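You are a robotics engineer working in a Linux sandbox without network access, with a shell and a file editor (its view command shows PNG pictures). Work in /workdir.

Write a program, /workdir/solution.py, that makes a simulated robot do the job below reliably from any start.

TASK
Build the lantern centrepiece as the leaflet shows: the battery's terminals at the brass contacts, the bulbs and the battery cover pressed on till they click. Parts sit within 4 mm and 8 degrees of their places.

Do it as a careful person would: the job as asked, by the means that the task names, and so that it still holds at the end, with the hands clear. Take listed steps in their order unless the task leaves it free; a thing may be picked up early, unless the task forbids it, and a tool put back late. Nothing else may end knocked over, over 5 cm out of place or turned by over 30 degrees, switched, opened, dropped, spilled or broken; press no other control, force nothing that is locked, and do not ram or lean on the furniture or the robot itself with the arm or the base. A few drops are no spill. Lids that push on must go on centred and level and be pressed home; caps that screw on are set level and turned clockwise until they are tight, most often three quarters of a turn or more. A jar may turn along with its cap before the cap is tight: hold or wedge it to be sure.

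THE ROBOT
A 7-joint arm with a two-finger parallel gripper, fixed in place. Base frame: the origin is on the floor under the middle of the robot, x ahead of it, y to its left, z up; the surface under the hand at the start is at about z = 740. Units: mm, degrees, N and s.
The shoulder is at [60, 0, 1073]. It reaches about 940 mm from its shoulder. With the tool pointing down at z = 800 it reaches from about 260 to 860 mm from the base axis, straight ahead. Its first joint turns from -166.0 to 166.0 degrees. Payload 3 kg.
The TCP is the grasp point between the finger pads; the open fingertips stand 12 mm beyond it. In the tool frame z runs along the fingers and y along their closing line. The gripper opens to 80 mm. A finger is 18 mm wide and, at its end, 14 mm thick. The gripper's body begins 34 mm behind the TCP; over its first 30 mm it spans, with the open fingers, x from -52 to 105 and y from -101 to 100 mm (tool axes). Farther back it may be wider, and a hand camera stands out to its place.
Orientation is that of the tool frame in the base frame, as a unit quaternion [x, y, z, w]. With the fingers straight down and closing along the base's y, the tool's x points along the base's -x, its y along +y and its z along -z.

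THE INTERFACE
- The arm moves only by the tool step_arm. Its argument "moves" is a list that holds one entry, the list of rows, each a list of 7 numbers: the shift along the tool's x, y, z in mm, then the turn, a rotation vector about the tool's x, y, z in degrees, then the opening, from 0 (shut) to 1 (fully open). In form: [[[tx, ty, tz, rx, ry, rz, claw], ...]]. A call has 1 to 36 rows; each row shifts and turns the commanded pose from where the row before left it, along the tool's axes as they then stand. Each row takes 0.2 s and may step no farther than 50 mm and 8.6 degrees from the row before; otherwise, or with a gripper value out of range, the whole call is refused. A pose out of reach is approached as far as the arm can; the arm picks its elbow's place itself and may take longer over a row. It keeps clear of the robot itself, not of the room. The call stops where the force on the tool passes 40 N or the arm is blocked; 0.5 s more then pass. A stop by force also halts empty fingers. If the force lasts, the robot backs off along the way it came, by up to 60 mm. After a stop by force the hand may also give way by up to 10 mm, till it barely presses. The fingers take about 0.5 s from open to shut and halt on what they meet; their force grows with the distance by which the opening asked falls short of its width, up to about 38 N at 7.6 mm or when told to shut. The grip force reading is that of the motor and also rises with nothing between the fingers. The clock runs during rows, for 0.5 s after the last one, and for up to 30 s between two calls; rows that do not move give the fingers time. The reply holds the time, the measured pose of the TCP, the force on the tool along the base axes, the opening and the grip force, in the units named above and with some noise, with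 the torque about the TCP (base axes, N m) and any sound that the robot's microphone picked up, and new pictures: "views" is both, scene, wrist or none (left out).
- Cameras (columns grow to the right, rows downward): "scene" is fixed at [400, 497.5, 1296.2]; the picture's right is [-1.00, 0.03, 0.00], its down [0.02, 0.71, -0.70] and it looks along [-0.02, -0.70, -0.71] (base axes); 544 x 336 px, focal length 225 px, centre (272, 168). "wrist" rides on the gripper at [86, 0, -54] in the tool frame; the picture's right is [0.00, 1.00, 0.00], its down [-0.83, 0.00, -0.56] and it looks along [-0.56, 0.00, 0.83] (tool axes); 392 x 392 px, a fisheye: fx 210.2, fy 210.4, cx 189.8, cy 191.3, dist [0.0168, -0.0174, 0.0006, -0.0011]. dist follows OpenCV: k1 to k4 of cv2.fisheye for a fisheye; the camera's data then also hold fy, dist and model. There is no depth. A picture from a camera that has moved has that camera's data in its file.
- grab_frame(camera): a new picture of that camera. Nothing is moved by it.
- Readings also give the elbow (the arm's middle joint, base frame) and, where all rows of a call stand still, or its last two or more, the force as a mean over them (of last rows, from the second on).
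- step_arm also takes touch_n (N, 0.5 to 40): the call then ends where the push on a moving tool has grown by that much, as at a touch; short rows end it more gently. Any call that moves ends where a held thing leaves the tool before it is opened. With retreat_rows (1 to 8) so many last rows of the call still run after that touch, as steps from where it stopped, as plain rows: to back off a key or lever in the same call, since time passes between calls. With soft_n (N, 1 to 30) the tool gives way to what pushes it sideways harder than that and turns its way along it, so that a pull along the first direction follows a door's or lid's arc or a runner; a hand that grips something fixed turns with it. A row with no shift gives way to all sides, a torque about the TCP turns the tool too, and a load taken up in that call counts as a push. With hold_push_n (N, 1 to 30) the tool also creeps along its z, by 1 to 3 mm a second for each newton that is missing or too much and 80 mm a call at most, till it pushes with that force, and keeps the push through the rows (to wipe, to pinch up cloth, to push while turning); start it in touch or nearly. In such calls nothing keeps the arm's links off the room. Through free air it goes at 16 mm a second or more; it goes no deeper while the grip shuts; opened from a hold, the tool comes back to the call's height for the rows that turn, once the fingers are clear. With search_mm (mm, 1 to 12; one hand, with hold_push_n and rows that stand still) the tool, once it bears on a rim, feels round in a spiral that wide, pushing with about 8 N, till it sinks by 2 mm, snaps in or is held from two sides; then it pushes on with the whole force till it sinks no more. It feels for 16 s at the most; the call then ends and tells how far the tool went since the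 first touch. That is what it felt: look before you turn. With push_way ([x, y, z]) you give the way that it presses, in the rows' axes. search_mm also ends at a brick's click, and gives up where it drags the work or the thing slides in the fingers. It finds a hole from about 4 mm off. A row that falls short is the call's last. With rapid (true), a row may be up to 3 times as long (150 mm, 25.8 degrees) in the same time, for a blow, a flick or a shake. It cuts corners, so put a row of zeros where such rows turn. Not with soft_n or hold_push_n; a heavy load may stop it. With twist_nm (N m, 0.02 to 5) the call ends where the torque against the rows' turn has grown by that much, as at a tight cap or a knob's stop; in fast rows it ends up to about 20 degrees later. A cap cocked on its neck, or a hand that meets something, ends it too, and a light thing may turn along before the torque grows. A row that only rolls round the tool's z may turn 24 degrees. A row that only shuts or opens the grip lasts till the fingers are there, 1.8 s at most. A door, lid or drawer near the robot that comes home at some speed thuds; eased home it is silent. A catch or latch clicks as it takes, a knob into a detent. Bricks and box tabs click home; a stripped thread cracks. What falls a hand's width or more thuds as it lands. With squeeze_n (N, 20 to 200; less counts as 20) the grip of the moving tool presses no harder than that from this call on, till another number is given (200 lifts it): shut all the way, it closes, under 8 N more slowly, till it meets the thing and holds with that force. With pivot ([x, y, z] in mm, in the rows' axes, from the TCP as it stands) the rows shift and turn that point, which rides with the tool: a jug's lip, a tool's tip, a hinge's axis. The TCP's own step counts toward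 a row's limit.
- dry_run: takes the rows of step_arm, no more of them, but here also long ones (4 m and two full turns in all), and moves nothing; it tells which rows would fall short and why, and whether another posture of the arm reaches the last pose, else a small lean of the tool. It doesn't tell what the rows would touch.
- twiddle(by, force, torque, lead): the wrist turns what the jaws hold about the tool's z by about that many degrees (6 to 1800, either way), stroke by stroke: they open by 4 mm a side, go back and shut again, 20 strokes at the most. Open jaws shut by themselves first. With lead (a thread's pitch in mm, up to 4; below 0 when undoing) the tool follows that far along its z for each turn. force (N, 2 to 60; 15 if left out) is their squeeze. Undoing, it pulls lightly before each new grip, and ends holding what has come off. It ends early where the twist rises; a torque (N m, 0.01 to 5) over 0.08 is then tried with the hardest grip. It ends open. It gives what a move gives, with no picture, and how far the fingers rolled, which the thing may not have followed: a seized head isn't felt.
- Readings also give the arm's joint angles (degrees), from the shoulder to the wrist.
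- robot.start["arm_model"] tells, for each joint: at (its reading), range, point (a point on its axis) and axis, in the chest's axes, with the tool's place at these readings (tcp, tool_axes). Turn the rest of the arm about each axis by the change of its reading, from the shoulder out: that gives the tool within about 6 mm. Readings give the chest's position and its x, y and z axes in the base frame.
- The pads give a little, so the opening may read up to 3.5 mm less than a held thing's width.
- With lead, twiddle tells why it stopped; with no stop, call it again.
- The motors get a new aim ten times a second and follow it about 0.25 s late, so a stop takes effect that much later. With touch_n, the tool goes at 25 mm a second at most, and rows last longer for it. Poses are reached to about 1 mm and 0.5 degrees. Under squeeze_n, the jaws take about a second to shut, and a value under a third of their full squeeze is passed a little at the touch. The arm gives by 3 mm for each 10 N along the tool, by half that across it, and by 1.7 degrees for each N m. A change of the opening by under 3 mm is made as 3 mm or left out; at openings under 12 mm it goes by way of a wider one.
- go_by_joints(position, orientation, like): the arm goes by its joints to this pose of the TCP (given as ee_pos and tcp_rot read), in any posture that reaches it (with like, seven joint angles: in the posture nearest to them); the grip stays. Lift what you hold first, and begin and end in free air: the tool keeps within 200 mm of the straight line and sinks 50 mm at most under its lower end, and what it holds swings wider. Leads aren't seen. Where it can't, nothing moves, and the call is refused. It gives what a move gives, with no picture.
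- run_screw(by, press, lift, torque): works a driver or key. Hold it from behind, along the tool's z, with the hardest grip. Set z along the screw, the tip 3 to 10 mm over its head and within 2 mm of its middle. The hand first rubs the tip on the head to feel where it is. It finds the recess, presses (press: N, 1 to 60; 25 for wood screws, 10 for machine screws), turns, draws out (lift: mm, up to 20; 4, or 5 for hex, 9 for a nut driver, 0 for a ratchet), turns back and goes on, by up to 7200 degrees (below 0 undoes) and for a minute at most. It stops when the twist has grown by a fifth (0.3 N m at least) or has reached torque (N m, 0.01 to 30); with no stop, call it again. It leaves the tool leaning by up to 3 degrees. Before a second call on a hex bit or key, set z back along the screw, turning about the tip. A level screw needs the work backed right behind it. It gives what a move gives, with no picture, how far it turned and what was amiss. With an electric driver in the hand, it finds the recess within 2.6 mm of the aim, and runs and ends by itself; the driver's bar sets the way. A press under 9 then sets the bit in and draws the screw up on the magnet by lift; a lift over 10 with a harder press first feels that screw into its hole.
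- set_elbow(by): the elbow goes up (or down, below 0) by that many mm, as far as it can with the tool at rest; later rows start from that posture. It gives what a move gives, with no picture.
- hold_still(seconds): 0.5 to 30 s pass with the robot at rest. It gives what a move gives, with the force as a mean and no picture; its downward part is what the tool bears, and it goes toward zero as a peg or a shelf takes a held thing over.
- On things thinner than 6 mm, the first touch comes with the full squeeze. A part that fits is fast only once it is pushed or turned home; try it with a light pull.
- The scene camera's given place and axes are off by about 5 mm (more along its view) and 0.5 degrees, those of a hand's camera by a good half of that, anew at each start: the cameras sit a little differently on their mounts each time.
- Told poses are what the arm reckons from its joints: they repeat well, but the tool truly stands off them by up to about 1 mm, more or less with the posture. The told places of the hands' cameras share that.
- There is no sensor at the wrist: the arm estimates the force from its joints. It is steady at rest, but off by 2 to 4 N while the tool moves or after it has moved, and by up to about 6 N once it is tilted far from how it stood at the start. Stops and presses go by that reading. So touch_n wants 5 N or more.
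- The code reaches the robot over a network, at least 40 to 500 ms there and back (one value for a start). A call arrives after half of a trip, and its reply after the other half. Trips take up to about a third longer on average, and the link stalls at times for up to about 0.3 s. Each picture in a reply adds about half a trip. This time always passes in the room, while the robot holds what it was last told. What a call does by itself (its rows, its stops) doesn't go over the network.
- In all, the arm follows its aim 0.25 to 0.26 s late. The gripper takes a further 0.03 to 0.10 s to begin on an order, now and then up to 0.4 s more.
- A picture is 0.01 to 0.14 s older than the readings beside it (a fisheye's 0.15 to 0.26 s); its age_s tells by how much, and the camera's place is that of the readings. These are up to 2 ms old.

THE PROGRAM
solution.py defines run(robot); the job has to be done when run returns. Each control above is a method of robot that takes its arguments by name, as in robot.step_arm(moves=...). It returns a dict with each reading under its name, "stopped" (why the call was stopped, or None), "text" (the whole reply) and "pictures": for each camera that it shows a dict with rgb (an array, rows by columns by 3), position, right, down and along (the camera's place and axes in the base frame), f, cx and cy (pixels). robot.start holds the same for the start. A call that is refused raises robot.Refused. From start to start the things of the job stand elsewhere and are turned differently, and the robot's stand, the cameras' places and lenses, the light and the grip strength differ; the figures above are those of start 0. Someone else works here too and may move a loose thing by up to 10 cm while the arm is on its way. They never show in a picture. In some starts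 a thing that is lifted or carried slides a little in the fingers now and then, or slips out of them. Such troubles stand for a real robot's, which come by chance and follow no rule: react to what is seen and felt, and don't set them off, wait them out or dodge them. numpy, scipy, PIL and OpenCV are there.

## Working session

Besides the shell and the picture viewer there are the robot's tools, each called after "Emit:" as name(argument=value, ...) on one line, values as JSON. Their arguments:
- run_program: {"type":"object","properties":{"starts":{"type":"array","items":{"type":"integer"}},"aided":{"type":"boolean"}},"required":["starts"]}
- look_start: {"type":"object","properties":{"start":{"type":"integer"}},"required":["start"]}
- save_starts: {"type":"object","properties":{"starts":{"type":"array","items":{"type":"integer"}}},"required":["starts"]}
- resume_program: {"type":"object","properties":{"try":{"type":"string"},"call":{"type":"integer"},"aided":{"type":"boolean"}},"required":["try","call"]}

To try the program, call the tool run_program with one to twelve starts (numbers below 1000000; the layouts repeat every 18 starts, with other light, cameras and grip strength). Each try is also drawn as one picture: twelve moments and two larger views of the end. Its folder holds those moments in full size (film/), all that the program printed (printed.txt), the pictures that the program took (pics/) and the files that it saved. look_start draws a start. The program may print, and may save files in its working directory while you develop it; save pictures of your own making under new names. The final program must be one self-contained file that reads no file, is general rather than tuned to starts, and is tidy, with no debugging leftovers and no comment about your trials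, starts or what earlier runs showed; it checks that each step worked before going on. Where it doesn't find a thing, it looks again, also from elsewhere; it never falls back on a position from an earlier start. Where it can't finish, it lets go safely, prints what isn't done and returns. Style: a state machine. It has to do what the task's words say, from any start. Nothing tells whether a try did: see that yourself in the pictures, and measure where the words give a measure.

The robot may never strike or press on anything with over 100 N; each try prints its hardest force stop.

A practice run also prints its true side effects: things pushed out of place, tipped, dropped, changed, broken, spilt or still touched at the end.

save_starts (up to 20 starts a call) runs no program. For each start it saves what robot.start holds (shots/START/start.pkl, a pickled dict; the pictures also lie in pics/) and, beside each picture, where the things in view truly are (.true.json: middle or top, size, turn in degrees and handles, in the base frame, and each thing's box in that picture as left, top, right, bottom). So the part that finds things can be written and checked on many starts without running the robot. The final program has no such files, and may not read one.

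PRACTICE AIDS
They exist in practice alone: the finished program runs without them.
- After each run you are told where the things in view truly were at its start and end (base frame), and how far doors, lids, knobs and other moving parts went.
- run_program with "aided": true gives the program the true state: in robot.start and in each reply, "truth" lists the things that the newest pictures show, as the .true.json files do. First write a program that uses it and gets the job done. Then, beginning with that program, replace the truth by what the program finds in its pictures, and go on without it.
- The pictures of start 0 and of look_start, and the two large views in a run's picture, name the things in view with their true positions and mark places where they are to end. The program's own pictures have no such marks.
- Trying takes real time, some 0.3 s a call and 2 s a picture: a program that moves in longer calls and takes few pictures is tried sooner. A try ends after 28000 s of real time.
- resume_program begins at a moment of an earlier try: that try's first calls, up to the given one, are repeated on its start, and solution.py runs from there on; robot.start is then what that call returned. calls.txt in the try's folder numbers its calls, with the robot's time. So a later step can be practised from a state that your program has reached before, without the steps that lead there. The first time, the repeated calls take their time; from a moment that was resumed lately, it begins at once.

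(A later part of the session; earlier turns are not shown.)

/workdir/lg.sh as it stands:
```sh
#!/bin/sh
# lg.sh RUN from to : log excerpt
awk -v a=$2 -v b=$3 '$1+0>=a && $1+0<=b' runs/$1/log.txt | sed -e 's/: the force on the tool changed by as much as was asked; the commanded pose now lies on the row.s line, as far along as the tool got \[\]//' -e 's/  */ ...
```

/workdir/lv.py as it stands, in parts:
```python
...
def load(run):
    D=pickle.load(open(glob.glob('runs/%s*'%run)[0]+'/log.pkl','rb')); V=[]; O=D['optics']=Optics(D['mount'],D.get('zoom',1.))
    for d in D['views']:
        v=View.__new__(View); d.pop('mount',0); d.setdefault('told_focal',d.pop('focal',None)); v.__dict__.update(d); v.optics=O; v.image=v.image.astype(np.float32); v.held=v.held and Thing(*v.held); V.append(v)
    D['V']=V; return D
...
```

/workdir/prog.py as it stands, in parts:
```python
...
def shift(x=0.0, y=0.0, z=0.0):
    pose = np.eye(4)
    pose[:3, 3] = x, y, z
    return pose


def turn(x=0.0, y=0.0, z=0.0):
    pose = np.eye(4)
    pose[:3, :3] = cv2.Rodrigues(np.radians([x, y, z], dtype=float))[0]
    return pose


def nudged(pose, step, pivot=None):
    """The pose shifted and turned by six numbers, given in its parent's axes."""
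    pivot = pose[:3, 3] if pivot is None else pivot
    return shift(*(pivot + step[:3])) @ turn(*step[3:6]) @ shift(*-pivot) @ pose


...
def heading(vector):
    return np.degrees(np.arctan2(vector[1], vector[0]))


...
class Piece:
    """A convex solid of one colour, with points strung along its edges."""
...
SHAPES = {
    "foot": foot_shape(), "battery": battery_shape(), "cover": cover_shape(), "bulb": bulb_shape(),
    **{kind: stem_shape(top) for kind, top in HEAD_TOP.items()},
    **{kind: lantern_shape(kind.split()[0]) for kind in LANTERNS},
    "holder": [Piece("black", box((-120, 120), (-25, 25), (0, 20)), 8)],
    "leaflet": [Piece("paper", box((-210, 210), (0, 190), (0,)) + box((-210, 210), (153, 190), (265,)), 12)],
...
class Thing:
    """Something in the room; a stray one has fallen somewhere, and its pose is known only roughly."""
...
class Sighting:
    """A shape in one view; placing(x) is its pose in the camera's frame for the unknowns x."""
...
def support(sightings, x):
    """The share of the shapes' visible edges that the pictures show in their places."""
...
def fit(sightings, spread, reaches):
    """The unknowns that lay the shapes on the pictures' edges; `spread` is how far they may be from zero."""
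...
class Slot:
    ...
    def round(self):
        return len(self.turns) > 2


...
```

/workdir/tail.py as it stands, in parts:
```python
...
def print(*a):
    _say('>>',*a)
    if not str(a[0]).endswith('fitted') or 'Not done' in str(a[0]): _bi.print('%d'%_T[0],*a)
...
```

View /workdir/runs/034_start223/film.png

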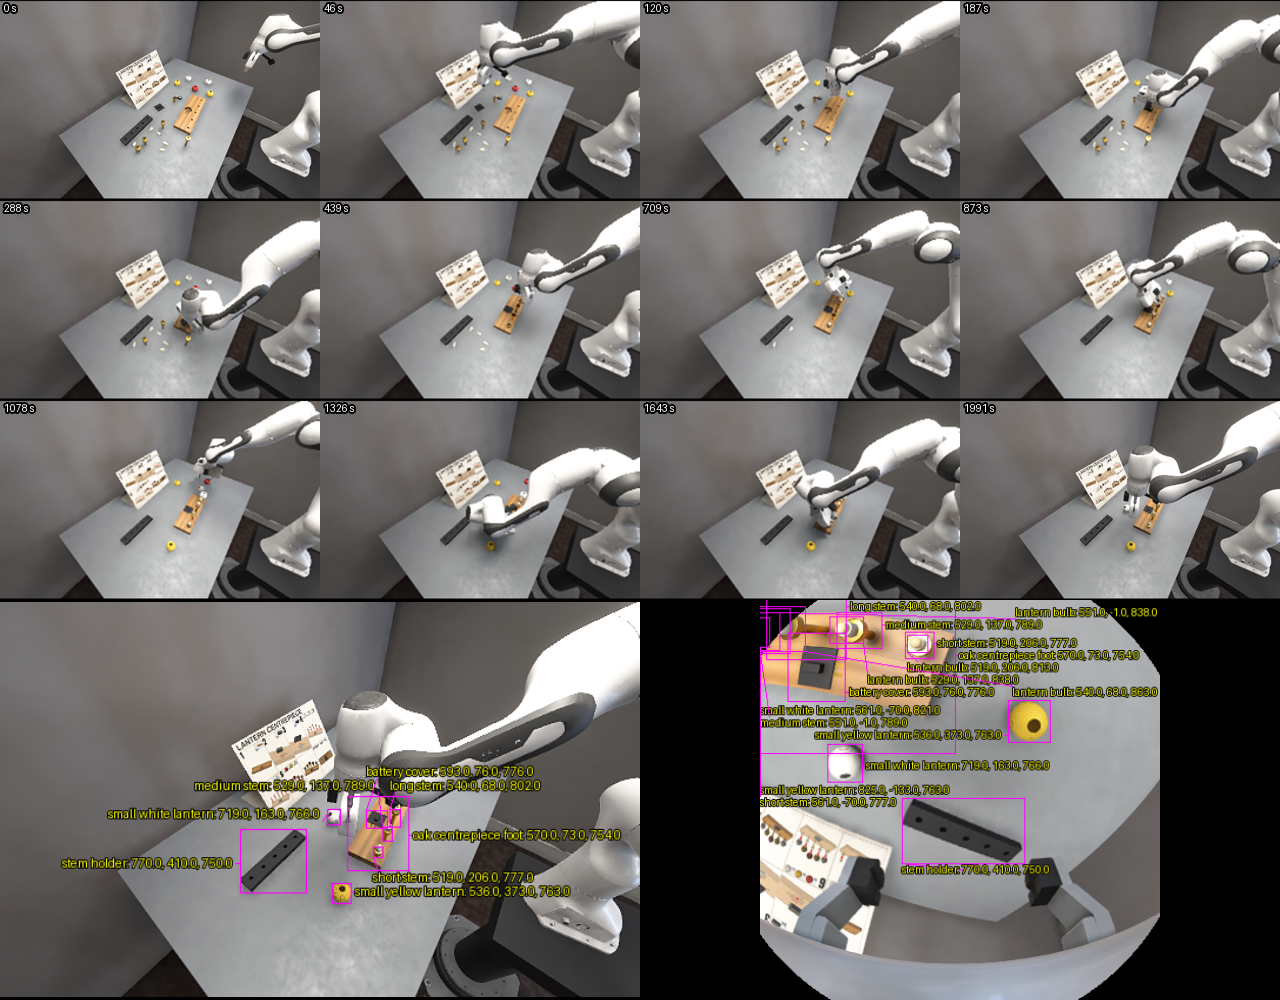

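```bash
cd /workdir && export OMP_NUM_THREADS=1 OPENBLAS_NUM_THREADS=1 && cat t15.py | head -40; cat lv.py; cat > t62.py <<'EOF'
from dev import *
D=pickle.load(open('runs/034_start223/log.pkl','rb'))
for v in D['views']:
    if v['t']>915:
        w=[t for t in v['truth'] or [] if 'white' in t['name'] and norm(np.array(t['centre'])-(561,-70,821))>5]
        if w and not v['held']: print(v['idx'],v['t'],[(t['centre'],t['yaw'],t['tilt']) for t in w])
print(w[0])
EOF
python t62.py
```

```text
from lv import *
class R: pass
def restore(run,t):
    D=load(run); s=int(run.split('start')[1]); r=R(); r.start=pickle.load(open(f'shots/{s%18}/start.pkl','rb')); b=Builder(r); B=b.bench; B.table=D['table']; b.optics=D['optics']; B.white=D['white']
    st=[e for e in D['log'] if e[0]=='state' and e[1]<=t][-1]; W=[Thing(*w) for w in st[3]]; B.foot,B.leaflet=W[:2]; B.held=st[4] and Thing(*st[4])
    for w in W[2:]:
        sl=[q for q in B.slots if q.kind==w.kind and not q.part and norm(B.seat(q)[:3,3]-w.pose[:3,3])<6]
        if sl: sl[0].part=w
        else: B.loose.append(w)
    g=np.vstack([cloud([Thing(*w) for w in e[3]])[:,:2] for e in [e for e in D['log'] if e[0]=='state'][1:3]]); B.ground=g[ConvexHull(g).vertices]
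    a=[e for e in D['log'] if e[0]=='arm' and e[1]<=t][-1]; b.arm.pose,b.arm.gap,b.arm.joints=a[2],a[4],a[5]; b.held_width=a[4]
    b.slot=next((q for q in B.slots if not q.part),None)
    return b,D
"""python3 lv.py RUN view-indices... : draws the logged fits in those views"""
from dev import *
def load(run):
    D=pickle.load(open(glob.glob('runs/%s*'%run)[0]+'/log.pkl','rb')); V=[]; O=D['optics']=Optics(D['mount'],D.get('zoom',1.))
    for d in D['views']:
        v=View.__new__(View); d.pop('mount',0); d.setdefault('told_focal',d.pop('focal',None)); v.__dict__.update(d); v.optics=O; v.image=v.image.astype(np.float32); v.held=v.held and Thing(*v.held); V.append(v)
    D['V']=V; return D
def fits(D,i):
    v=D['V'][i]
    for e in D['log']:
        if e[0]=='loc' and e[6][-1]==i: yield e[2],Thing(e[3],e[5]),[Thing(*o) for o in e[8]]+([v.held] if v.held else [])
        if e[0]=='hold' and e[5][-1]==i: yield 'hold',Thing(e[2],v.tool@e[4]),[]
def picture(D,i,size=500,box=None,only=None):
    v=D['V'][i]; b=inv(v.camera); S=[]
    for who,t,oth in fits(D,i):
        if only and only not in t.kind: continue
        s=Sighting(v,t.shape,lambda x,t=t:b@t.pose,oth); s.measure(None,1.5); S.append(s)
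    if not S: im=cv2.resize(v.image,(size,size)).astype(np.uint8)
    else: im=draw(v,S,size=size,box=box)
    cv2.putText(im,str(i),(4,16),0,.55,(255,255,0),2); return im
if __name__=='__main__':
    D=load(sys.argv[1]); A=sys.argv[2:]; ims=[]
    for a in A:
        a=a.split(':'); ims.append(picture(D,int(a[0]),500 if len(A)<=6 else 380,box=None if len(a)>1 else (196,196,196),only=a[1] if len(a)>1 else None))
    sheet(ims,3 if len(A)<=6 else 4)
115 922.6 [([782.0, -257.0, 763.0], -103.0, 0), ([624.0, -191.0, 766.0], 17.0, 43)]
116 925.7 [([782.0, -257.0, 763.0], -103.0, 0), ([624.0, -191.0, 766.0], 17.0, 43)]
117 929.6 [([782.0, -257.0, 763.0], -103.0, 0), ([624.0, -191.0, 766.0], 17.0, 43)]
118 937.3 [([782.0, -257.0, 763.0], -103.0, 0), ([624.0, -191.0, 766.0], 17.0, 43)]
119 940.7 [([782.0, -257.0, 763.0], -103.0, 0), ([624.0, -191.0, 766.0], 17.0, 43)]
123 973.8 [([624.0, -191.0, 766.0], 17.0, 43)]
124 983.7 [([624.0, -191.0, 766.0], 17.0, 43)]
125 987.0 [([624.0, -191.0, 766.0], 17.0, 43)]
128 1027.3 [([624.0, -191.0, 766.0], 17.0, 43)]
129 1031.3 [([624.0, -191.0, 766.0], 17.0, 43)]
132 1061.0 [([624.0, -191.0, 766.0], 17.0, 43)]
133 1064.7 [([624.0, -191.0, 766.0], 17.0, 43)]
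134 1067.9 [([624.0, -191.0, 766.0], 17.0, 43)]
135 1071.1 [([624.0, -191.0, 766.0], 17.0, 43)]
136 1077.5 [([624.0, -191.0, 766.0], 17.0, 43)]
137 1080.7 [([624.0, -191.0, 766.0], 17.0, 43)]
157 1237.7 [([578.0, -203.0, 766.0], 69.0, 43)]
158 1241.6 [([578.0, -203.0, 766.0], 69.0, 43)]
159 1244.9 [([578.0, -203.0, 766.0], 69.0, 43)]
160 1248.3 [([578.0, -203.0, 766.0], 69.0, 43)]
161 1256.0 [([578.0, -203.0, 766.0], 69.0, 43)]
162 1259.2 [([578.0, -203.0, 766.0], 69.0, 43)]
182 1418.7 [([526.0, -189.0, 766.0], 31.0, 43)]
183 1422.5 [([526.0, -189.0, 766.0], 31.0, 43)]
184 1425.6 [([526.0, -189.0, 766.0], 31.0, 43)]
185 1429.3 [([526.0, -189.0, 766.0], 31.0, 43)]
186 1434.8 [([526.0, -189.0, 766.0], 31.0, 43)]
187 1438.0 [([526.0, -189.0, 766.0], 31.0, 43)]
203 1575.8 [([636.0, -187.0, 766.0], 93.0, 43)]
204 1581.4 [([636.0, -187.0, 766.0], 93.0, 43)]
205 1585.3 [([636.0, -187.0, 766.0], 93.0, 43)]
206 1588.4 [([636.0, -187.0, 766.0], 93.0, 43)]
207 1597.5 [([636.0, -187.0, 766.0], 93.0, 43)]
208 1600.8 [([636.0, -187.0, 766.0], 93.0, 43)]
209 1609.5 [([636.0, -187.0, 766.0], 93.0, 43)]
210 1613.4 [([636.0, -187.0, 766.0], 93.0, 43)]
211 1616.5 [([636.0, -187.0, 766.0], 93.0, 43)]
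212 1623.4 [([636.0, -187.0, 766.0], 93.0, 43)]
213 1626.7 [([636.0, -187.0, 766.0], 93.0, 43)]
234 1795.4 [([528.0, -191.0, 766.0], 2.0, 43)]
235 1799.2 [([528.0, -191.0, 766.0], 2.0, 43)]
236 1802.2 [([528.0, -191.0, 766.0], 2.0, 43)]
237 1805.4 [([528.0, -191.0, 766.0], 2.0, 43)]
238 1812.4 [([528.0, -191.0, 766.0], 2.0, 43)]
239 1815.8 [([528.0, -191.0, 766.0], 2.0, 43)]
259 1975.8 [([719.0, 163.0, 766.0], 30.0, 43)]
260 1979.9 [([719.0, 163.0, 766.0], 30.0, 43)]
261 1983.8 [([719.0, 163.0, 766.0], 30.0, 43)]
262 1987.1 [([719.0, 163.0, 766.0], 30.0, 43)]
{'name': 'small white lantern', 'centre': [719.0, 163.0, 766.0], 'size': [53.0, 53.0, 47.0], 'yaw': 30.0, 'tilt': 43, 'foot_top_z': [727.0, 805.0]}
```

```bash
cd /workdir && export OMP_NUM_THREADS=1 OPENBLAS_NUM_THREADS=1 && cat > t63.py <<'EOF'
from dev import *
import collections
C=collections.defaultdict(set)
for f in sorted(glob.glob('runs/*/log.pkl')):
    try: D=pickle.load(open(f,'rb'))
    except Exception as e: continue
    for v in D['views']:
        if v.get('held'): continue
        for t in v.get('truth') or []:
            if t['centre'][2]<772 or t['name'].endswith('stem') and t['centre'][2]<790:
                if t['tilt']>2: C[t['name'].replace('small ','').replace('white ','').replace('yellow ','').replace('red ',''),t['tilt'],t['centre'][2]].add(f.split('/')[1])
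for k in sorted(C): print(k,len(C[k]),sorted(C[k])[:2])
EOF
python t63.py; python lv.py 034_start223 116:white 124:white 136:white 137:white 138:white 139:white; ls -t v | head -2
```

```text
('battery cover', 180, 750.0) 1 ['024_start100']
('block battery', 87, 765.0) 1 ['022_start90']
('block battery', 90, 753.0) 6 ['025_start101', '025_start106']
('block battery', 90, 761.0) 3 ['023_start90', '025_start103']
('block battery', 90, 764.0) 5 ['024_start99', '025_start104']
('block battery', 90, 769.0) 1 ['026_start105']
('block battery', 180, 748.0) 4 ['024_start99', '025_start101']
('lantern', 43, 766.0) 1 ['034_start223']
('lantern bulb', 83, 757.0) 1 ['023_start92']
('lantern bulb', 85, 756.0) 2 ['028_start121', '028_start122']
('lantern bulb', 93, 748.0) 82 ['013_start43', '013_start44']
('long stem', 66, 767.0) 1 ['028_start122']
('long stem', 85, 751.0) 2 ['028_start121', '028_start122']
('medium stem', 83, 751.0) 6 ['019_start74', '023_start92']
('short stem', 32, 767.0) 1 ['024_start100']
('short stem', 78, 751.0) 2 ['022_start93', '024_start100']
('short stem', 78, 752.0) 1 ['024_start100']
a.png
m2.txt
```

View /workdir/v/a.png

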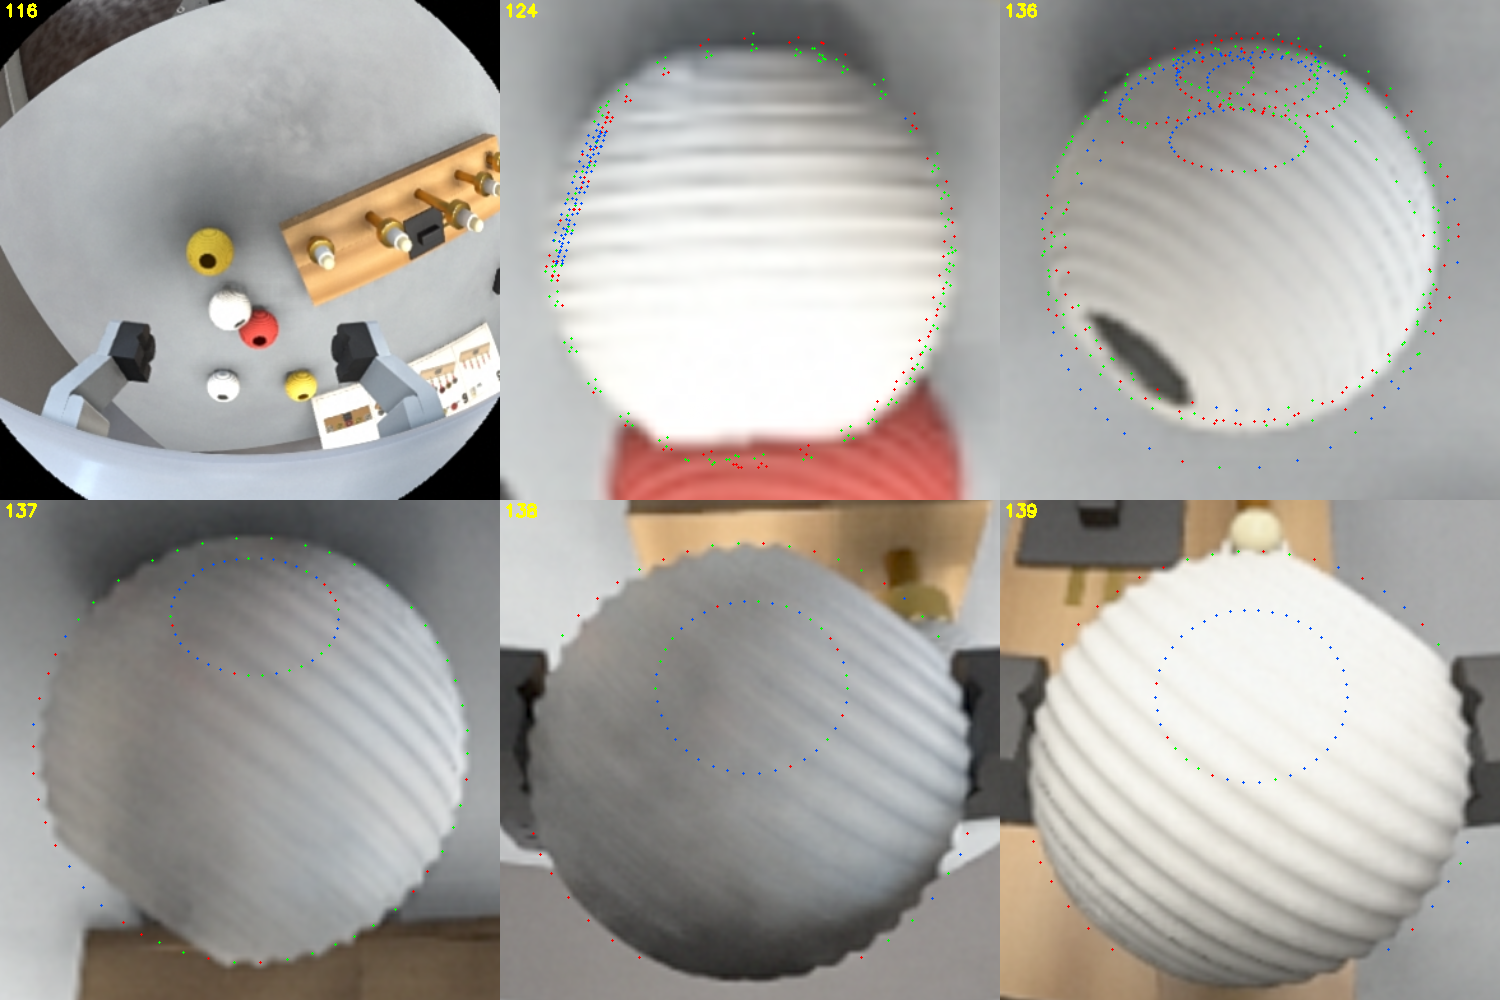

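```bash
cd /workdir && export OMP_NUM_THREADS=1 OPENBLAS_NUM_THREADS=1 && ./lg.sh 034_start214 790 1000 700 | grep -v "follow_foot" | sed -E 's/ map .*(white lantern\[[^]]*\]).*(white lantern\[[^]]*\]).* missing/ map \1 \2 missing/' | cut -c1-150 | head -90; cat > t62.py <<'EOF'
from dev import *
D=pickle.load(open('runs/034_start214/log.pkl','rb'))
for v in D['views']:
    if 800<v['t']<990:
        w=[t for t in v['truth'] or [] if 'white' in t['name']]
        print(v['idx'],v['t'],v['tool'][:3,3].round(1),[(t['centre'],t['yaw'],t['tilt']) for t in w])
EOF
python t62.py
```

```text
 790.4 loc found_again white lantern [110] [-0.02 -0.50 0.02 0 0 -0.16] sup [0.86]
 793.3 loc approach white lantern [110, 111] [-0.04 -0.16 -0.03 0 0 -0.14] sup [0.84 0.68]
 793.3 GRASP call 502 white lantern
 802.0 hold white lantern [112] [-0.17 0.04 -0.42 0.02 0.04 0] sup 0.65 gap 49.0
 802.0 CARRY call 508 white lantern
 810.9 hold white lantern [113] [-0.26 0 -0.08 -0.01 -0.01 0] sup 0.35 gap 47.0
 810.9 INSERT call 513 white lantern
 810.9 loc target short stem [113] [-0.03 -0.04 0.03 0.01 -0.01 0] sup [0.88]
 813.7 hold white lantern [114] [-0.29 -0.01 -0.14 0 0 0] sup 0.36 gap 47.0
 813.7 loc target short stem [113, 114] [0.02 -0.13 0 0.04 -0.03 0] sup [0.87 0.76]
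 819.8 ! stopped in row 11 [492.8 342.2 840.1] F [3.4 -0.7 0.0] gap 47.0
 821.4 ! stopped in row 4 [492.8 342.7 840.0] F [1.7 0.7 1.3] gap 47.0
 823.5 hold white lantern [115] [-0.27 0.04 -0.25 0 0 0] sup 0.22 gap 47.0
 829.6 ! stopped in row 12 [492.5 341.5 839.9] F [0.7 -0.6 0.6] gap 47.0
 831.2 ! stopped in row 4 [492.1 341.2 839.9] F [1.4 -0.8 2.7] gap 46.8
 833.3 hold white lantern [116] [-0.17 0.05 -0.38 0.01 0.02 0] sup 0.22 gap 47.0
 839.2 ! stopped in row 11 [492.7 344.0 839.9] F [1.8 0.8 0.7] gap 46.8
 840.7 ! stopped in row 4 [492.0 344.2 839.9] F [2.5 -0.2 1.0] gap 46.8
 842.9 hold white lantern [117] [-0.16 0.06 -0.08 0.01 -0.01 0] sup 0.20 gap 46.8
 849.1 ! stopped in row 11 [491.3 342.3 840.0] F [1.8 -0.8 0.3] gap 46.8
 850.7 ! stopped in row 4 [491.3 342.3 840.0] F [0.8 -0.1 1.6] gap 46.8
 852.8 hold white lantern [118] [-0.11 0.04 -0.23 -0.01 0 0] sup 0.20 gap 46.8
 857.7 ! stopped in row 6 [494.3 343.1 849.2] F [1.4 0.0 1.5] gap 46.8
 860.0 hold white lantern [119] [-0.35 0.01 -0.37 -0.01 0.03 0] sup 0.27 gap 46.8
 865.5 ! stopped in row 9 [491.4 337.9 839.7] F [1.6 0.8 1.1] gap 47.0
 867.0 ! stopped in row 4 [491.3 338.4 839.6] F [1.9 0.6 3.5] gap 47.0
 869.1 hold white lantern [120] [-0.16 0.04 -0.20 0.02 0 0] sup 0.31 gap 47.0
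 875.1 ! stopped in row 9 [492.5 344.2 840.0] F [1.3 0.4 0.5] gap 46.8
 876.6 ! stopped in row 5 [492.8 344.2 839.9] F [2.0 0.2 1.7] gap 46.8
 878.8 hold white lantern [121] [-0.18 -0.02 -0.07 0 0 0] sup 0.28 gap 46.8
 884.6 ! stopped in row 10 [490.0 340.3 839.7] F [2.0 0.6 0.9] gap 46.8
 886.0 ! stopped in row 4 [490.2 339.9 839.6] F [2.1 0.5 2.0] gap 46.8
 888.1 hold white lantern [122] [-0.25 0.02 -0.54 -0.01 0.03 0] sup 0.29 gap 46.8
 893.7 ! stopped in row 10 [491.4 344.2 839.7] F [2.0 1.2 -0.3] gap 46.8
 895.2 ! stopped in row 4 [490.8 345.0 839.5] F [0.4 0.1 2.8] gap 46.8
 897.4 hold white lantern [123] [0.28 -0.02 0.36 -0.01 -0.03 0] sup 0.24 gap 46.8
 902.1 ! stopped in row 4 [493.8 340.6 856.0] F [1.3 0.0 3.8] gap 46.8
 904.1 hold white lantern [124] [0.03 0.07 0.12 0.02 0 0] sup 0.27 gap 46.8
 909.7 ! stopped in row 10 [493.4 343.3 839.7] F [0.8 -0.3 1.9] gap 46.8
 911.2 ! stopped in row 4 [493.5 343.1 839.6] F [1.0 0.2 1.4] gap 46.8
 913.3 hold white lantern [125] [-0.19 0.03 -0.25 0 0.03 0] sup 0.30 gap 46.8
 913.3 >> the white lantern does not go in
 914.6 PUT_ASIDE call 591 white lantern
 924.4 hold white lantern [126] [-0.18 -0.03 -0.11 -0.01 0.02 0] sup 0.32 gap 46.8
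 927.2 ! stopped in row 3 [550.1 -121.5 781.1] F [1.3 0.4 1.4] gap 46.8
 931.1 >> white lantern put aside
 931.1 CHOOSE call 601 white lantern
 931.1 plan white lantern [550 -122 764] cost 5 tilt -0 
 931.1 APPROACH call 601 white lantern
 934.1 loc found_again white lantern [127] [0.15 -2.03 -0.14 0 0 -0.09] sup [0.69]
 936.8 loc approach white lantern [127, 128] [0.08 0.17 -0.10 0 0 0.09] sup [0.67 0.54]
 936.8 GRASP call 605 white lantern
 942.3 >> grasp: the fingers did not close on the white lantern
 942.3 RECOVER call 608 white lantern
 946.6 SEARCH call 610 white lantern
 955.2 map white lantern[787 -204 764] white lantern[550 -124 764] missing {}
 955.2 CHOOSE call 616 white lantern
 955.2 plan white lantern [787 -204 764] cost 5 tilt 0 
 955.2 APPROACH call 616 white lantern
 962.4 loc found_again white lantern [132] [0.25 -0.54 -0.03 0 0 -0.95] sup [0.83]
 965.0 loc approach white lantern [132, 133] [-0.10 0.21 -0.02 0 0 -0.83] sup [0.82 0.74]
 965.0 GRASP call 621 white lantern
 973.9 hold white lantern [134] [-0.05 0.03 -0.30 0 0.02 0] sup 0.66 gap 50.7
 973.9 CARRY call 627 white lantern
 979.4 hold white lantern [135] [-0.01 0.02 -0.21 0.01 0.03 0] sup 0.65 gap 50.4
 979.4 INSERT call 630 white lantern
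 979.4 loc target short stem [135] [0.18 -0.01 0.04 -0.02 0.06 0] sup [0.75]
 982.4 hold white lantern [136] [-0.07 -0.02 -0.22 -0.01 0.02 0] sup 0.70 gap 50.4
 982.4 loc target short stem [135, 136] [0.08 -0.06 0.09 -0.02 -0.01 0] sup [0.73 0.85]
 991.9 ! stopped in row 24 [492.6 341.6 822.0] F [2.2 -0.9 2.4] gap 50.1
 994.5 CHECK call 638 white lantern
 996.9 loc standing_proud white lantern [137] [0.55 -0.02 0.05 0 0 -0.01] sup [0.66]
 996.9 loc standing_proud white lantern [137] [-0.17 -0.33 -1.65 0 0 0] sup [0.30]
 996.9 loc standing_proud white lantern [137] [-0.13 0.44 0.51 0 0 0] sup [0.27]
 996.9 >> white lantern fitted
 996.9 CHOOSE call 640 white lantern
 996.9 plan white lantern [550 -124 764] cost 5 tilt -0 
 996.9 APPROACH call 640 white lantern
112 802.0 [ 534.1 -116.6  875. ] [([787.0, -204.0, 763.0], -79.0, 0), ([533.0, -117.0, 875.0], -5.0, 0)]
113 810.9 [492.4 342.4 895.1] [([787.0, -204.0, 763.0], -79.0, 0), ([492.0, 342.0, 877.0], 60.0, 3)]
114 813.7 [492.6 341.9 862.7] [([787.0, -204.0, 763.0], -79.0, 0), ([492.0, 342.0, 845.0], 60.0, 3)]
115 823.5 [492.4 341.7 862. ] [([787.0, -204.0, 763.0], -79.0, 0), ([492.0, 341.0, 844.0], 60.0, 2)]
116 833.3 [492.7 339.6 862. ] [([787.0, -204.0, 763.0], -79.0, 0), ([492.0, 339.0, 844.0], 61.0, 2)]
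117 842.9 [493.4 342.6 862.1] [([787.0, -204.0, 763.0], -79.0, 0), ([493.0, 342.0, 844.0], 61.0, 2)]
118 852.8 [491.4 341.6 862. ] [([787.0, -204.0, 763.0], -79.0, 0), ([491.0, 341.0, 844.0], 60.0, 2)]
119 860.0 [493.7 340.4 861.8] [([787.0, -204.0, 763.0], -79.0, 0), ([493.0, 340.0, 844.0], 61.0, 2)]
120 869.1 [491.7 338.4 862. ] [([787.0, -204.0, 763.0], -79.0, 0), ([492.0, 338.0, 844.0], 61.0, 4)]
121 878.8 [492.4 344.  861.8] [([787.0, -204.0, 763.0], -79.0, 0), ([492.0, 343.0, 844.0], 61.0, 5)]
122 888.1 [490.1 339.9 861.8] [([787.0, -204.0, 763.0], -79.0, 0), ([490.0, 339.0, 845.0], 61.0, 5)]
123 897.4 [491.9 342.6 861.3] [([787.0, -204.0, 763.0], -79.0, 0), ([491.0, 342.0, 844.0], 60.0, 6)]
124 904.1 [493.5 338.9 860.9] [([787.0, -204.0, 763.0], -79.0, 0), ([493.0, 338.0, 844.0], 61.0, 5)]
125 913.3 [495.  342.9 862.1] [([787.0, -204.0, 763.0], -79.0, 0), ([495.0, 342.0, 846.0], 61.0, 5)]
126 924.4 [ 551.7 -122.1  850.8] [([787.0, -204.0, 763.0], -79.0, 0), ([551.0, -123.0, 834.0], 0.0, 5)]
127 934.1 [ 550.2 -122.2  875.6] [([787.0, -204.0, 763.0], -79.0, 0), ([549.0, -124.0, 763.0], 0.0, 0)]
128 936.8 [ 550.  -124.1  801.8] [([787.0, -204.0, 763.0], -79.0, 0), ([549.0, -124.0, 763.0], 0.0, 0)]
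129 949.3 [ 437.8 -218.   975.7] [([787.0, -204.0, 763.0], -79.0, 0), ([550.0, -125.0, 763.0], -1.0, 0)]
130 951.9 [439.3 -96.2 975.6] [([787.0, -204.0, 763.0], -79.0, 0), ([550.0, -125.0, 763.0], -1.0, 0)]
131 955.2 [496.2  11.6 975.2] [([787.0, -204.0, 763.0], -79.0, 0), ([550.0, -125.0, 763.0], -1.0, 0)]
132 962.4 [ 787.7 -203.4  876.2] [([787.0, -204.0, 763.0], -79.0, 0), ([550.0, -125.0, 763.0], -1.0, 0)]
133 965.0 [ 787.5 -204.1  801.6] [([787.0, -204.0, 763.0], -79.0, 0), ([550.0, -125.0, 763.0], -1.0, 0)]
134 973.9 [ 787.2 -204.1  875.2] [([787.0, -204.0, 875.0], -79.0, 0), ([550.0, -125.0, 763.0], -1.0, 0)]
135 979.4 [493.6 340.5 895.5] [([493.0, 341.0, 895.0], 11.0, 0), ([550.0, -125.0, 763.0], -1.0, 0)]
136 982.4 [492.6 340.5 862. ] [([492.0, 341.0, 862.0], 11.0, 0), ([550.0, -125.0, 763.0], -1.0, 0)]
```

```bash
cd /workdir && export OMP_NUM_THREADS=1 OPENBLAS_NUM_THREADS=1 && cat > t62.py <<'EOF'
from dev import *
D=pickle.load(open('runs/034_start214/log.pkl','rb'))
for e in D['log']:
    if e[0]=='arm' and (793<e[1]<812 or 936<e[1]<947 or 1000<e[1]<1025): print(e[1],e[2][:3,3].round(1),e[4],e[3])
import collections
G=[]
for f in sorted(glob.glob('runs/034*/log.pkl')):
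    D=pickle.load(open(f,'rb')); print(f[5:18],' '.join('%.0f/%.2f'%(D['views'][e[5][0]]['gap'],e[6]) for e in D['log'] if e[0]=='hold' and 'lantern' in e[2])[:200])
EOF
python t62.py;  python lv.py 034_start214 112:white 113:white 114:white 126:white 127:white 128:white
```

```text
793.3 [ 534.4 -116.2  801.6] 70.3 [2.  1.  0.2]
795.5 [ 533.6 -116.4  767.6] 70.3 [ 1.4 -0.8  0.5]
796.5 [ 534.  -116.8  763.6] 70.3 [2.3 1.  0.3]
798.4 [ 534.3 -116.8  763.7] 49.8 [ 2.8 -1.3 -0.4]
799.4 [ 534.2 -116.6  778.2] 49.0 [ 1.6 -0.9 -0.4]
800.9 [ 533.6 -116.4  874.8] 49.0 [ 2.1 -0.3 -0.7]
802.0 [ 533.7 -116.5  875.1] 49.0 [ 2.4 -0.5 -1.2]
803.6 [ 533.4 -116.7  935.4] 49.0 [ 2.9  0.4 -0.2]
805.7 [568.6 111.  935.8] 47.0 [ 2.1 -0.3 -0.8]
808.0 [493.4 341.4 935. ] 47.0 [2.3 1.5 0. ]
809.8 [492.5 342.3 895. ] 47.0 [ 2.   0.4 -1. ]
810.9 [492.5 342.4 895. ] 47.0 [ 2.1  0.2 -0.9]
936.8 [ 549.9 -124.1  801.7] 69.7 [ 2.   0.2 -0.6]
939.0 [ 549.8 -124.8  767.8] 69.7 [3.2 0.8 0.1]
940.5 [ 549.9 -124.4  762.3] 69.7 [2.3 0.9 0.3]
942.3 [ 550.3 -124.5  763.3] 47.3 [2.6 1.5 0.2]
943.5 [ 550.2 -124.5  763.3] 70.3 [2.5 1.6 0.2]
946.6 [ 550.6 -123.3  929.9] 70.3 [ 0.7  1.2 -0.8]
1000.8 [576.3 110.5 936. ] 70.0 [2.4 1.9 0.1]
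1002.4 [ 549.7 -124.1  935.8] 70.0 [ 2.7 -0.5  0. ]
1004.4 [ 550.8 -125.2  875.7] 70.0 [1.4 0.8 0.6]
1005.5 [ 550.8 -125.2  875.7] 70.0 [1.4 0.9 0.6]
1007.0 [ 549.7 -124.1  800.9] 70.0 [0.7 0.8 0.3]
1008.1 [ 549.5 -124.   801.1] 70.0 [0.8 0.7 0.3]
1010.4 [ 550.4 -124.9  767.9] 70.0 [ 0.8 -0.9  0.3]
1011.6 [ 550.1 -123.8  763.5] 70.0 [1.4 1.1 0.7]
1013.6 [ 550.1 -123.9  763.5] 47.9 [1.5 1.1 0.7]
1014.7 [ 549.9 -124.2  778.5] 47.9 [ 1.6  0.7 -1. ]
1016.1 [ 549.8 -123.7  875.2] 47.9 [ 1.2  0.9 -0.9]
1017.3 [ 550.  -123.7  875. ] 47.6 [ 1.   1.  -0.7]
1019.2 [570.4  74.  894.7] 47.6 [ 1.4 -0.1  0. ]
1020.3 [570.9  73.2 894.6] 47.6 [1.4 0.  0. ]
1022.0 [570.3  73.  862.4] 47.6 [ 1.9 -0.8 -0.3]
1023.1 [570.2  73.  862.5] 47.6 [ 2.1 -0.4 -0.2]
1024.5 [571.2  74.4 854.9] 47.6 [ 2.3  0.5 -0.4]
034_start212/ 51/0.40 51/0.44 51/0.42 50/0.75 50/0.68 50/0.67 49/0.79 49/0.58 49/0.62 51/0.70 51/0.70 51/0.62 50/0.68 50/0.53 50/0.52
034_start213/ 50/0.72 50/0.71 50/0.75 50/0.51 49/0.46 50/0.50 49/0.69 49/0.68 49/0.65 50/0.51 50/0.50 50/0.48 51/0.67 51/0.52 51/0.64
034_start214/ 49/0.65 47/0.35 47/0.36 47/0.22 47/0.22 47/0.20 47/0.20 47/0.27 47/0.31 47/0.28 47/0.29 47/0.24 47/0.27 47/0.30 47/0.32 51/0.66 50/0.65 50/0.70 48/0.65 48/0.67 48/0.61 50/0.71 50/0.70 50/0.68 50/0.77 
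034_start215/ 49/0.74 49/0.74 49/0.67 51/0.67 51/0.68 51/0.66 51/0.73 51/0.69 51/0.65 50/0.75 50/0.81 50/0.81 50/0.52 50/0.61 50/0.63
034_start216/ 51/0.64 51/0.63 51/0.65 50/0.63 50/0.60 50/0.56 50/0.58 50/0.49 50/0.57 51/0.65 51/0.59 51/0.58 51/0.61 51/0.63 51/0.56
034_start217/ 50/0.44 50/0.39 50/0.38 50/0.38 50/0.49 50/0.47 49/0.45 49/0.53 49/0.45 50/0.70 50/0.69 51/0.48 51/0.50 51/0.48 51/0.48 51/0.46 51/0.47
034_start218/ 48/0.58 48/0.52 48/0.58 50/0.33 50/0.20 50/0.16 50/0.68 50/0.57 50/0.56 50/0.50 50/0.56 50/0.46 50/0.58 50/0.44 50/0.42
034_start219/ 49/0.66 48/0.55 48/0.53 50/0.72 50/0.74 50/0.73 49/0.66 49/0.63 49/0.63 51/0.67 51/0.64 51/0.64 51/0.72 51/0.69 51/0.73
034_start220/ 50/0.78 50/0.77 50/0.78 50/0.56 50/0.45 50/0.52 49/0.70 49/0.57 49/0.58 50/0.74 50/0.75 50/0.70 50/0.71 50/0.56 50/0.67
034_start221/ 50/0.73 50/0.69 50/0.77 50/0.71 50/0.56 50/0.64 50/0.74 50/0.76 50/0.73 50/0.72 50/0.67 50/0.62 51/0.67 51/0.59 51/0.63
034_start222/ 50/0.67 50/0.75 50/0.77 51/0.43 51/0.32 51/0.36 51/0.71 51/0.62 51/0.56 51/0.32 51/0.52 51/0.45 50/0.70 50/0.55 50/0.58
034_start223/ 51/0.51 48/0.52 48/0.41 48/0.58 50/0.48 50/0.48 51/0.50 51/0.51 52/0.18 52/0.13 51/0.10 51/0.09 50/0.16 50/0.15 50/0.18 50/0.15 50/0.14 50/0.15 50/0.12 50/0.08 50/0.10 50/0.10 50/0.09 50/0.14 51/0.10 
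```

View /workdir/v/a.png

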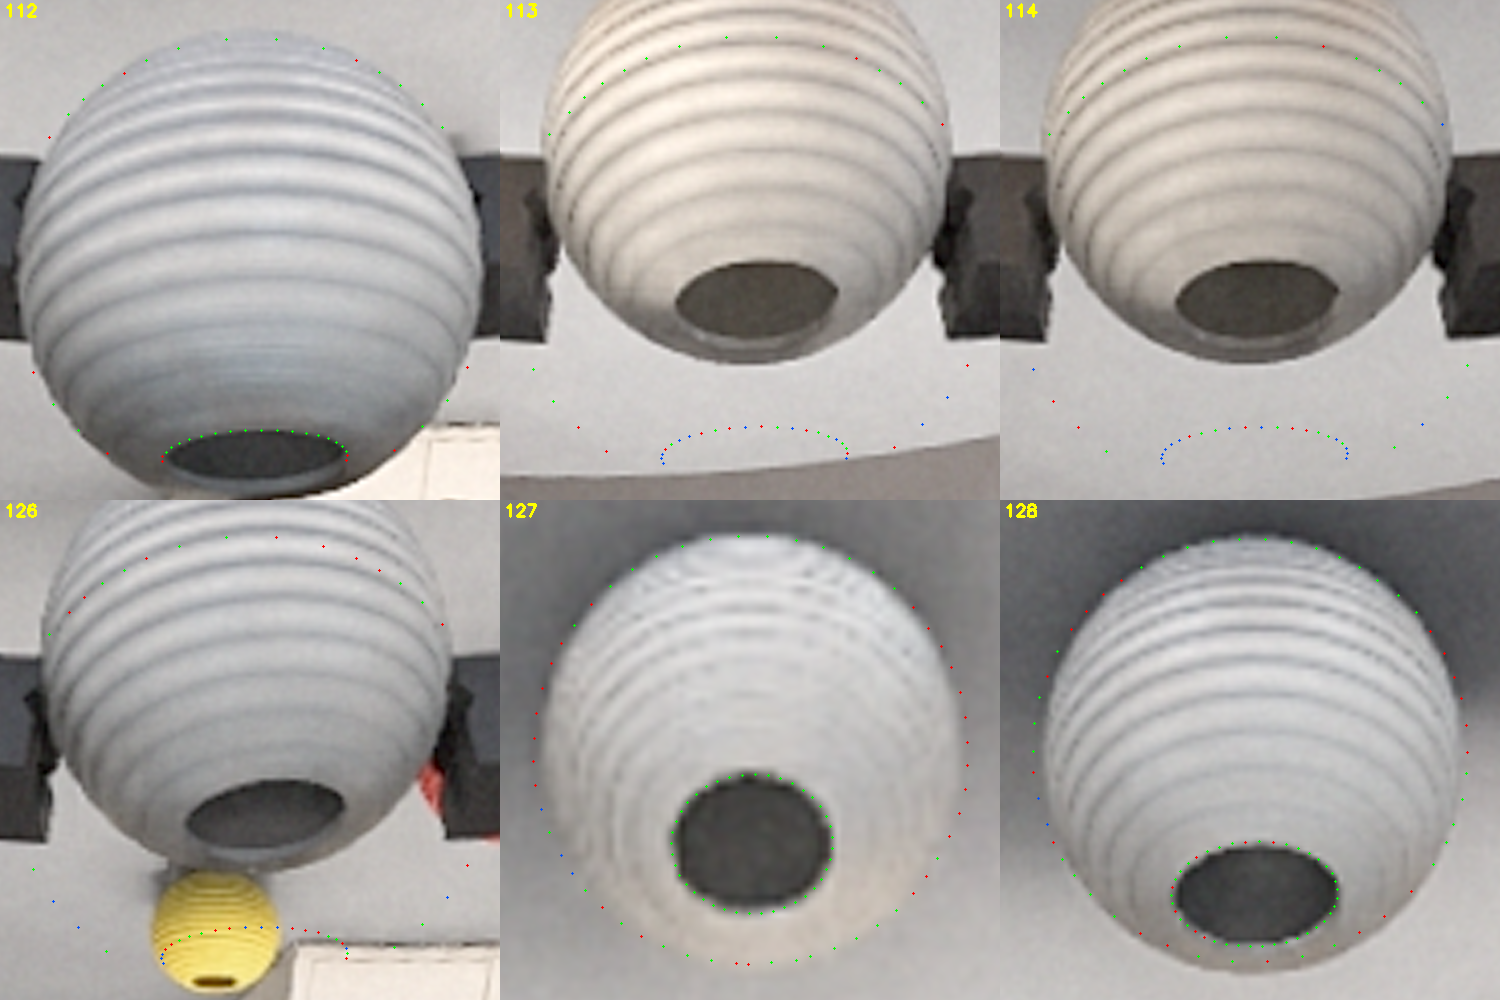

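```bash
cd /workdir; export OMP_NUM_THREADS=1; cat > t62.py <<'EOF'
from dev import *
import collections
S=collections.Counter()
for f in sorted(glob.glob('runs/034*/log.pkl')):
    D=pickle.load(open(f,'rb'))
    for v in D['views']:
        for t in v['truth'] or []:
            if 'small' in t['name']: S[tuple(t['size']),tuple(sorted(set(t)-{'name','centre','size','yaw','tilt'}))]+=1
    L=D['log']; out=[]
    for i,e in enumerate(L):
        if e[0]=='state' and e[2]=='grasp' and e[4] and 'lantern' in e[4][0]:
            A=[a for a in L[:i] if a[0]=='arm'][-5:]; out.append('/'.join('%.1f'%a[4] for a in A[1:] if a[4]<60))
    print(f[9:17],' '.join(out))
print(S)
EOF
python t62.py
```

```text
start212 51.1/51.1/51.1/51.1 49.9/49.9/49.9/49.9 49.4/49.4/49.4/49.4 50.9/50.9/50.9/50.9 50.6/50.4/50.4/50.4
start213 50.5/50.5/50.5/50.5 50.2/49.8/49.8/49.8 49.4/49.4/49.4/49.4 50.5/50.5/50.5/50.5 50.9/50.9/50.9/50.9
start214 49.8/49.0/49.0/49.0 50.7/50.7/50.7/50.7 47.9/47.9/47.9/47.6 50.1/50.1/50.1/50.1 49.6/49.6/49.6/49.6 49.3/48.7/48.7/48.7
start215 49.1/49.1/49.1/49.1 50.7/50.7/50.7/50.7 51.4/51.4/51.4/51.4 50.4/50.4/50.4/50.4 49.7/49.7/49.7/49.7
start216 51.0/51.0/51.0/51.0 49.6/49.6/49.6/49.6 50.3/50.2/50.1/50.1 50.9/50.9/50.9/50.9 51.2/51.1/51.1/51.1
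start217 49.6/49.6/49.6/49.6 49.6/49.6/49.6/49.6 49.4/49.4/49.4/49.4 50.2/50.2/50.2/50.2 51.0/51.0/50.8/50.8 50.6/50.6/50.6/50.6
start218 49.5/48.5/48.5/48.5 50.0/50.0/50.0/50.0 49.5/49.5/49.5/49.5 49.8/49.8/49.8/49.8 50.0/49.8/49.8/49.8
start219 49.1/48.8/48.8/48.8 49.9/49.9/49.9/49.9 49.9/49.9/49.9/49.1 50.7/50.7/50.7/50.7 50.7/50.7/50.7/50.7
start220 49.8/49.8/49.8/49.8 50.5/50.5/50.2/50.2 50.2/49.8/49.4/49.4 50.2/50.2/50.2/50.2 50.2/50.2/50.2/50.2
start221 50.2/50.2/50.2/50.2 49.9/49.9/49.6/49.6 49.6/49.6/49.6/49.6 50.2/50.2/50.2/50.2 51.0/51.0/51.0/51.0
start222 49.5/49.5/49.5/49.5 51.0/51.0/51.0/51.0 50.6/50.6/50.6/50.6 50.6/50.6/50.6/50.6 50.4/50.4/50.4/50.2
start223 51.1/51.1/51.1/51.0 49.0/48.3/48.3/48.3 50.5/50.5/50.4/50.4 50.7/50.7/50.7/50.7 51.6/51.6/51.6/51.6 50.8/50.8/50.8/50.8 51.3/51.3/51.3/51.3 51.0/51.0/51.0/51.0 50.7/50.7/50.7/50.7
Counter({((53.0, 53.0, 47.0), ('foot_top_z',)): 9065})
```

```bash
cd /workdir && export OMP_NUM_THREADS=1 OPENBLAS_NUM_THREADS=1 && cat > t64.py <<'EOF'
"""width of a standing lantern across the picture, by scaling the model along two table axes"""
from lv import *
def widths(v,pose,kind):
    b=inv(v.camera); c=Thing(kind,pose).centre; yaw=heading(v.tool[:3,1]); out=[]
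    for s in np.arange(.86,1.05,.01):
        best_=0
        sh=[Piece(p.colour,p.corners*[s,1,1],2) for p in SHAPES[kind][:1]]
        P=shift(*pose[:3,3])@turn(z=yaw)
        S=Sighting(v,sh,lambda x:b@nudged(P,x,c)); x=fit([S],(2,2,.3,0,0,0),(3,2,1.5)); out.append((round(support([S],x),3),round(54.4*s,1)))
    return sorted(out)[::-1][:3]
for run in sys.argv[1:]:
    D=load(run)
    for e in D['log']:
        if e[0]=='loc' and e[2]=='approach' and 'lantern' in e[3]:
            print(run[9:],e[1],e[3],e[5][:2,3].round(),[widths(D['V'][i],e[5],e[3]) for i in e[6][:1]])
EOF
python t64.py 034_start214 034_start217; python lv.py 034_start214 110:white 111:white 127:white 128:white 138:white 139:white
```

```text
214 793.3 white lantern [ 534. -117.] [[(np.float64(0.896), np.float64(53.9)), (np.float64(0.868), np.float64(53.3)), (np.float64(0.856), np.float64(54.4))]]
214 936.8 white lantern [ 550. -124.] [[(np.float64(0.853), np.float64(51.1)), (np.float64(0.85), np.float64(51.7)), (np.float64(0.816), np.float64(52.2))]]
214 965.0 white lantern [ 788. -204.] [[(np.float64(0.861), np.float64(54.4)), (np.float64(0.849), np.float64(53.9)), (np.float64(0.815), np.float64(54.9))]]
214 1008.1 white lantern [ 550. -124.] [[(np.float64(0.897), np.float64(51.7)), (np.float64(0.883), np.float64(52.2)), (np.float64(0.855), np.float64(51.1))]]
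214 1045.2 yellow lantern [814. -55.] [[(np.float64(0.958), np.float64(54.4)), (np.float64(0.946), np.float64(53.9)), (np.float64(0.93), np.float64(54.9))]]
214 1082.1 yellow lantern [403. -49.] [[(np.float64(0.952), np.float64(53.9)), (np.float64(0.948), np.float64(54.4)), (np.float64(0.898), np.float64(53.3))]]
214 1117.2 red lantern [661.  -6.] [[(np.float64(0.958), np.float64(54.4)), (np.float64(0.951), np.float64(53.9)), (np.float64(0.914), np.float64(54.9))]]
217 744.2 white lantern [ 496. -370.] [[(np.float64(0.92), np.float64(54.4)), (np.float64(0.89), np.float64(53.9)), (np.float64(0.887), np.float64(54.9))]]
217 786.8 white lantern [ 738. -287.] [[(np.float64(0.948), np.float64(54.4)), (np.float64(0.93), np.float64(54.9)), (np.float64(0.905), np.float64(53.9))]]
217 825.3 yellow lantern [ 493. -202.] [[(np.float64(0.954), np.float64(54.4)), (np.float64(0.947), np.float64(53.9)), (np.float64(0.908), np.float64(54.9))]]
217 871.2 yellow lantern [ 937. -166.] [[(np.float64(0.946), np.float64(54.4)), (np.float64(0.929), np.float64(53.9)), (np.float64(0.906), np.float64(54.9))]]
217 915.9 yellow lantern [ 479. -283.] [[(np.float64(0.97), np.float64(54.4)), (np.float64(0.964), np.float64(53.9)), (np.float64(0.91), np.float64(54.9))]]
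217 955.2 red lantern [ 658. -167.] [[(np.float64(0.958), np.float64(54.4)), (np.float64(0.939), np.float64(53.9)), (np.float64(0.916), np.float64(54.9))]]
```

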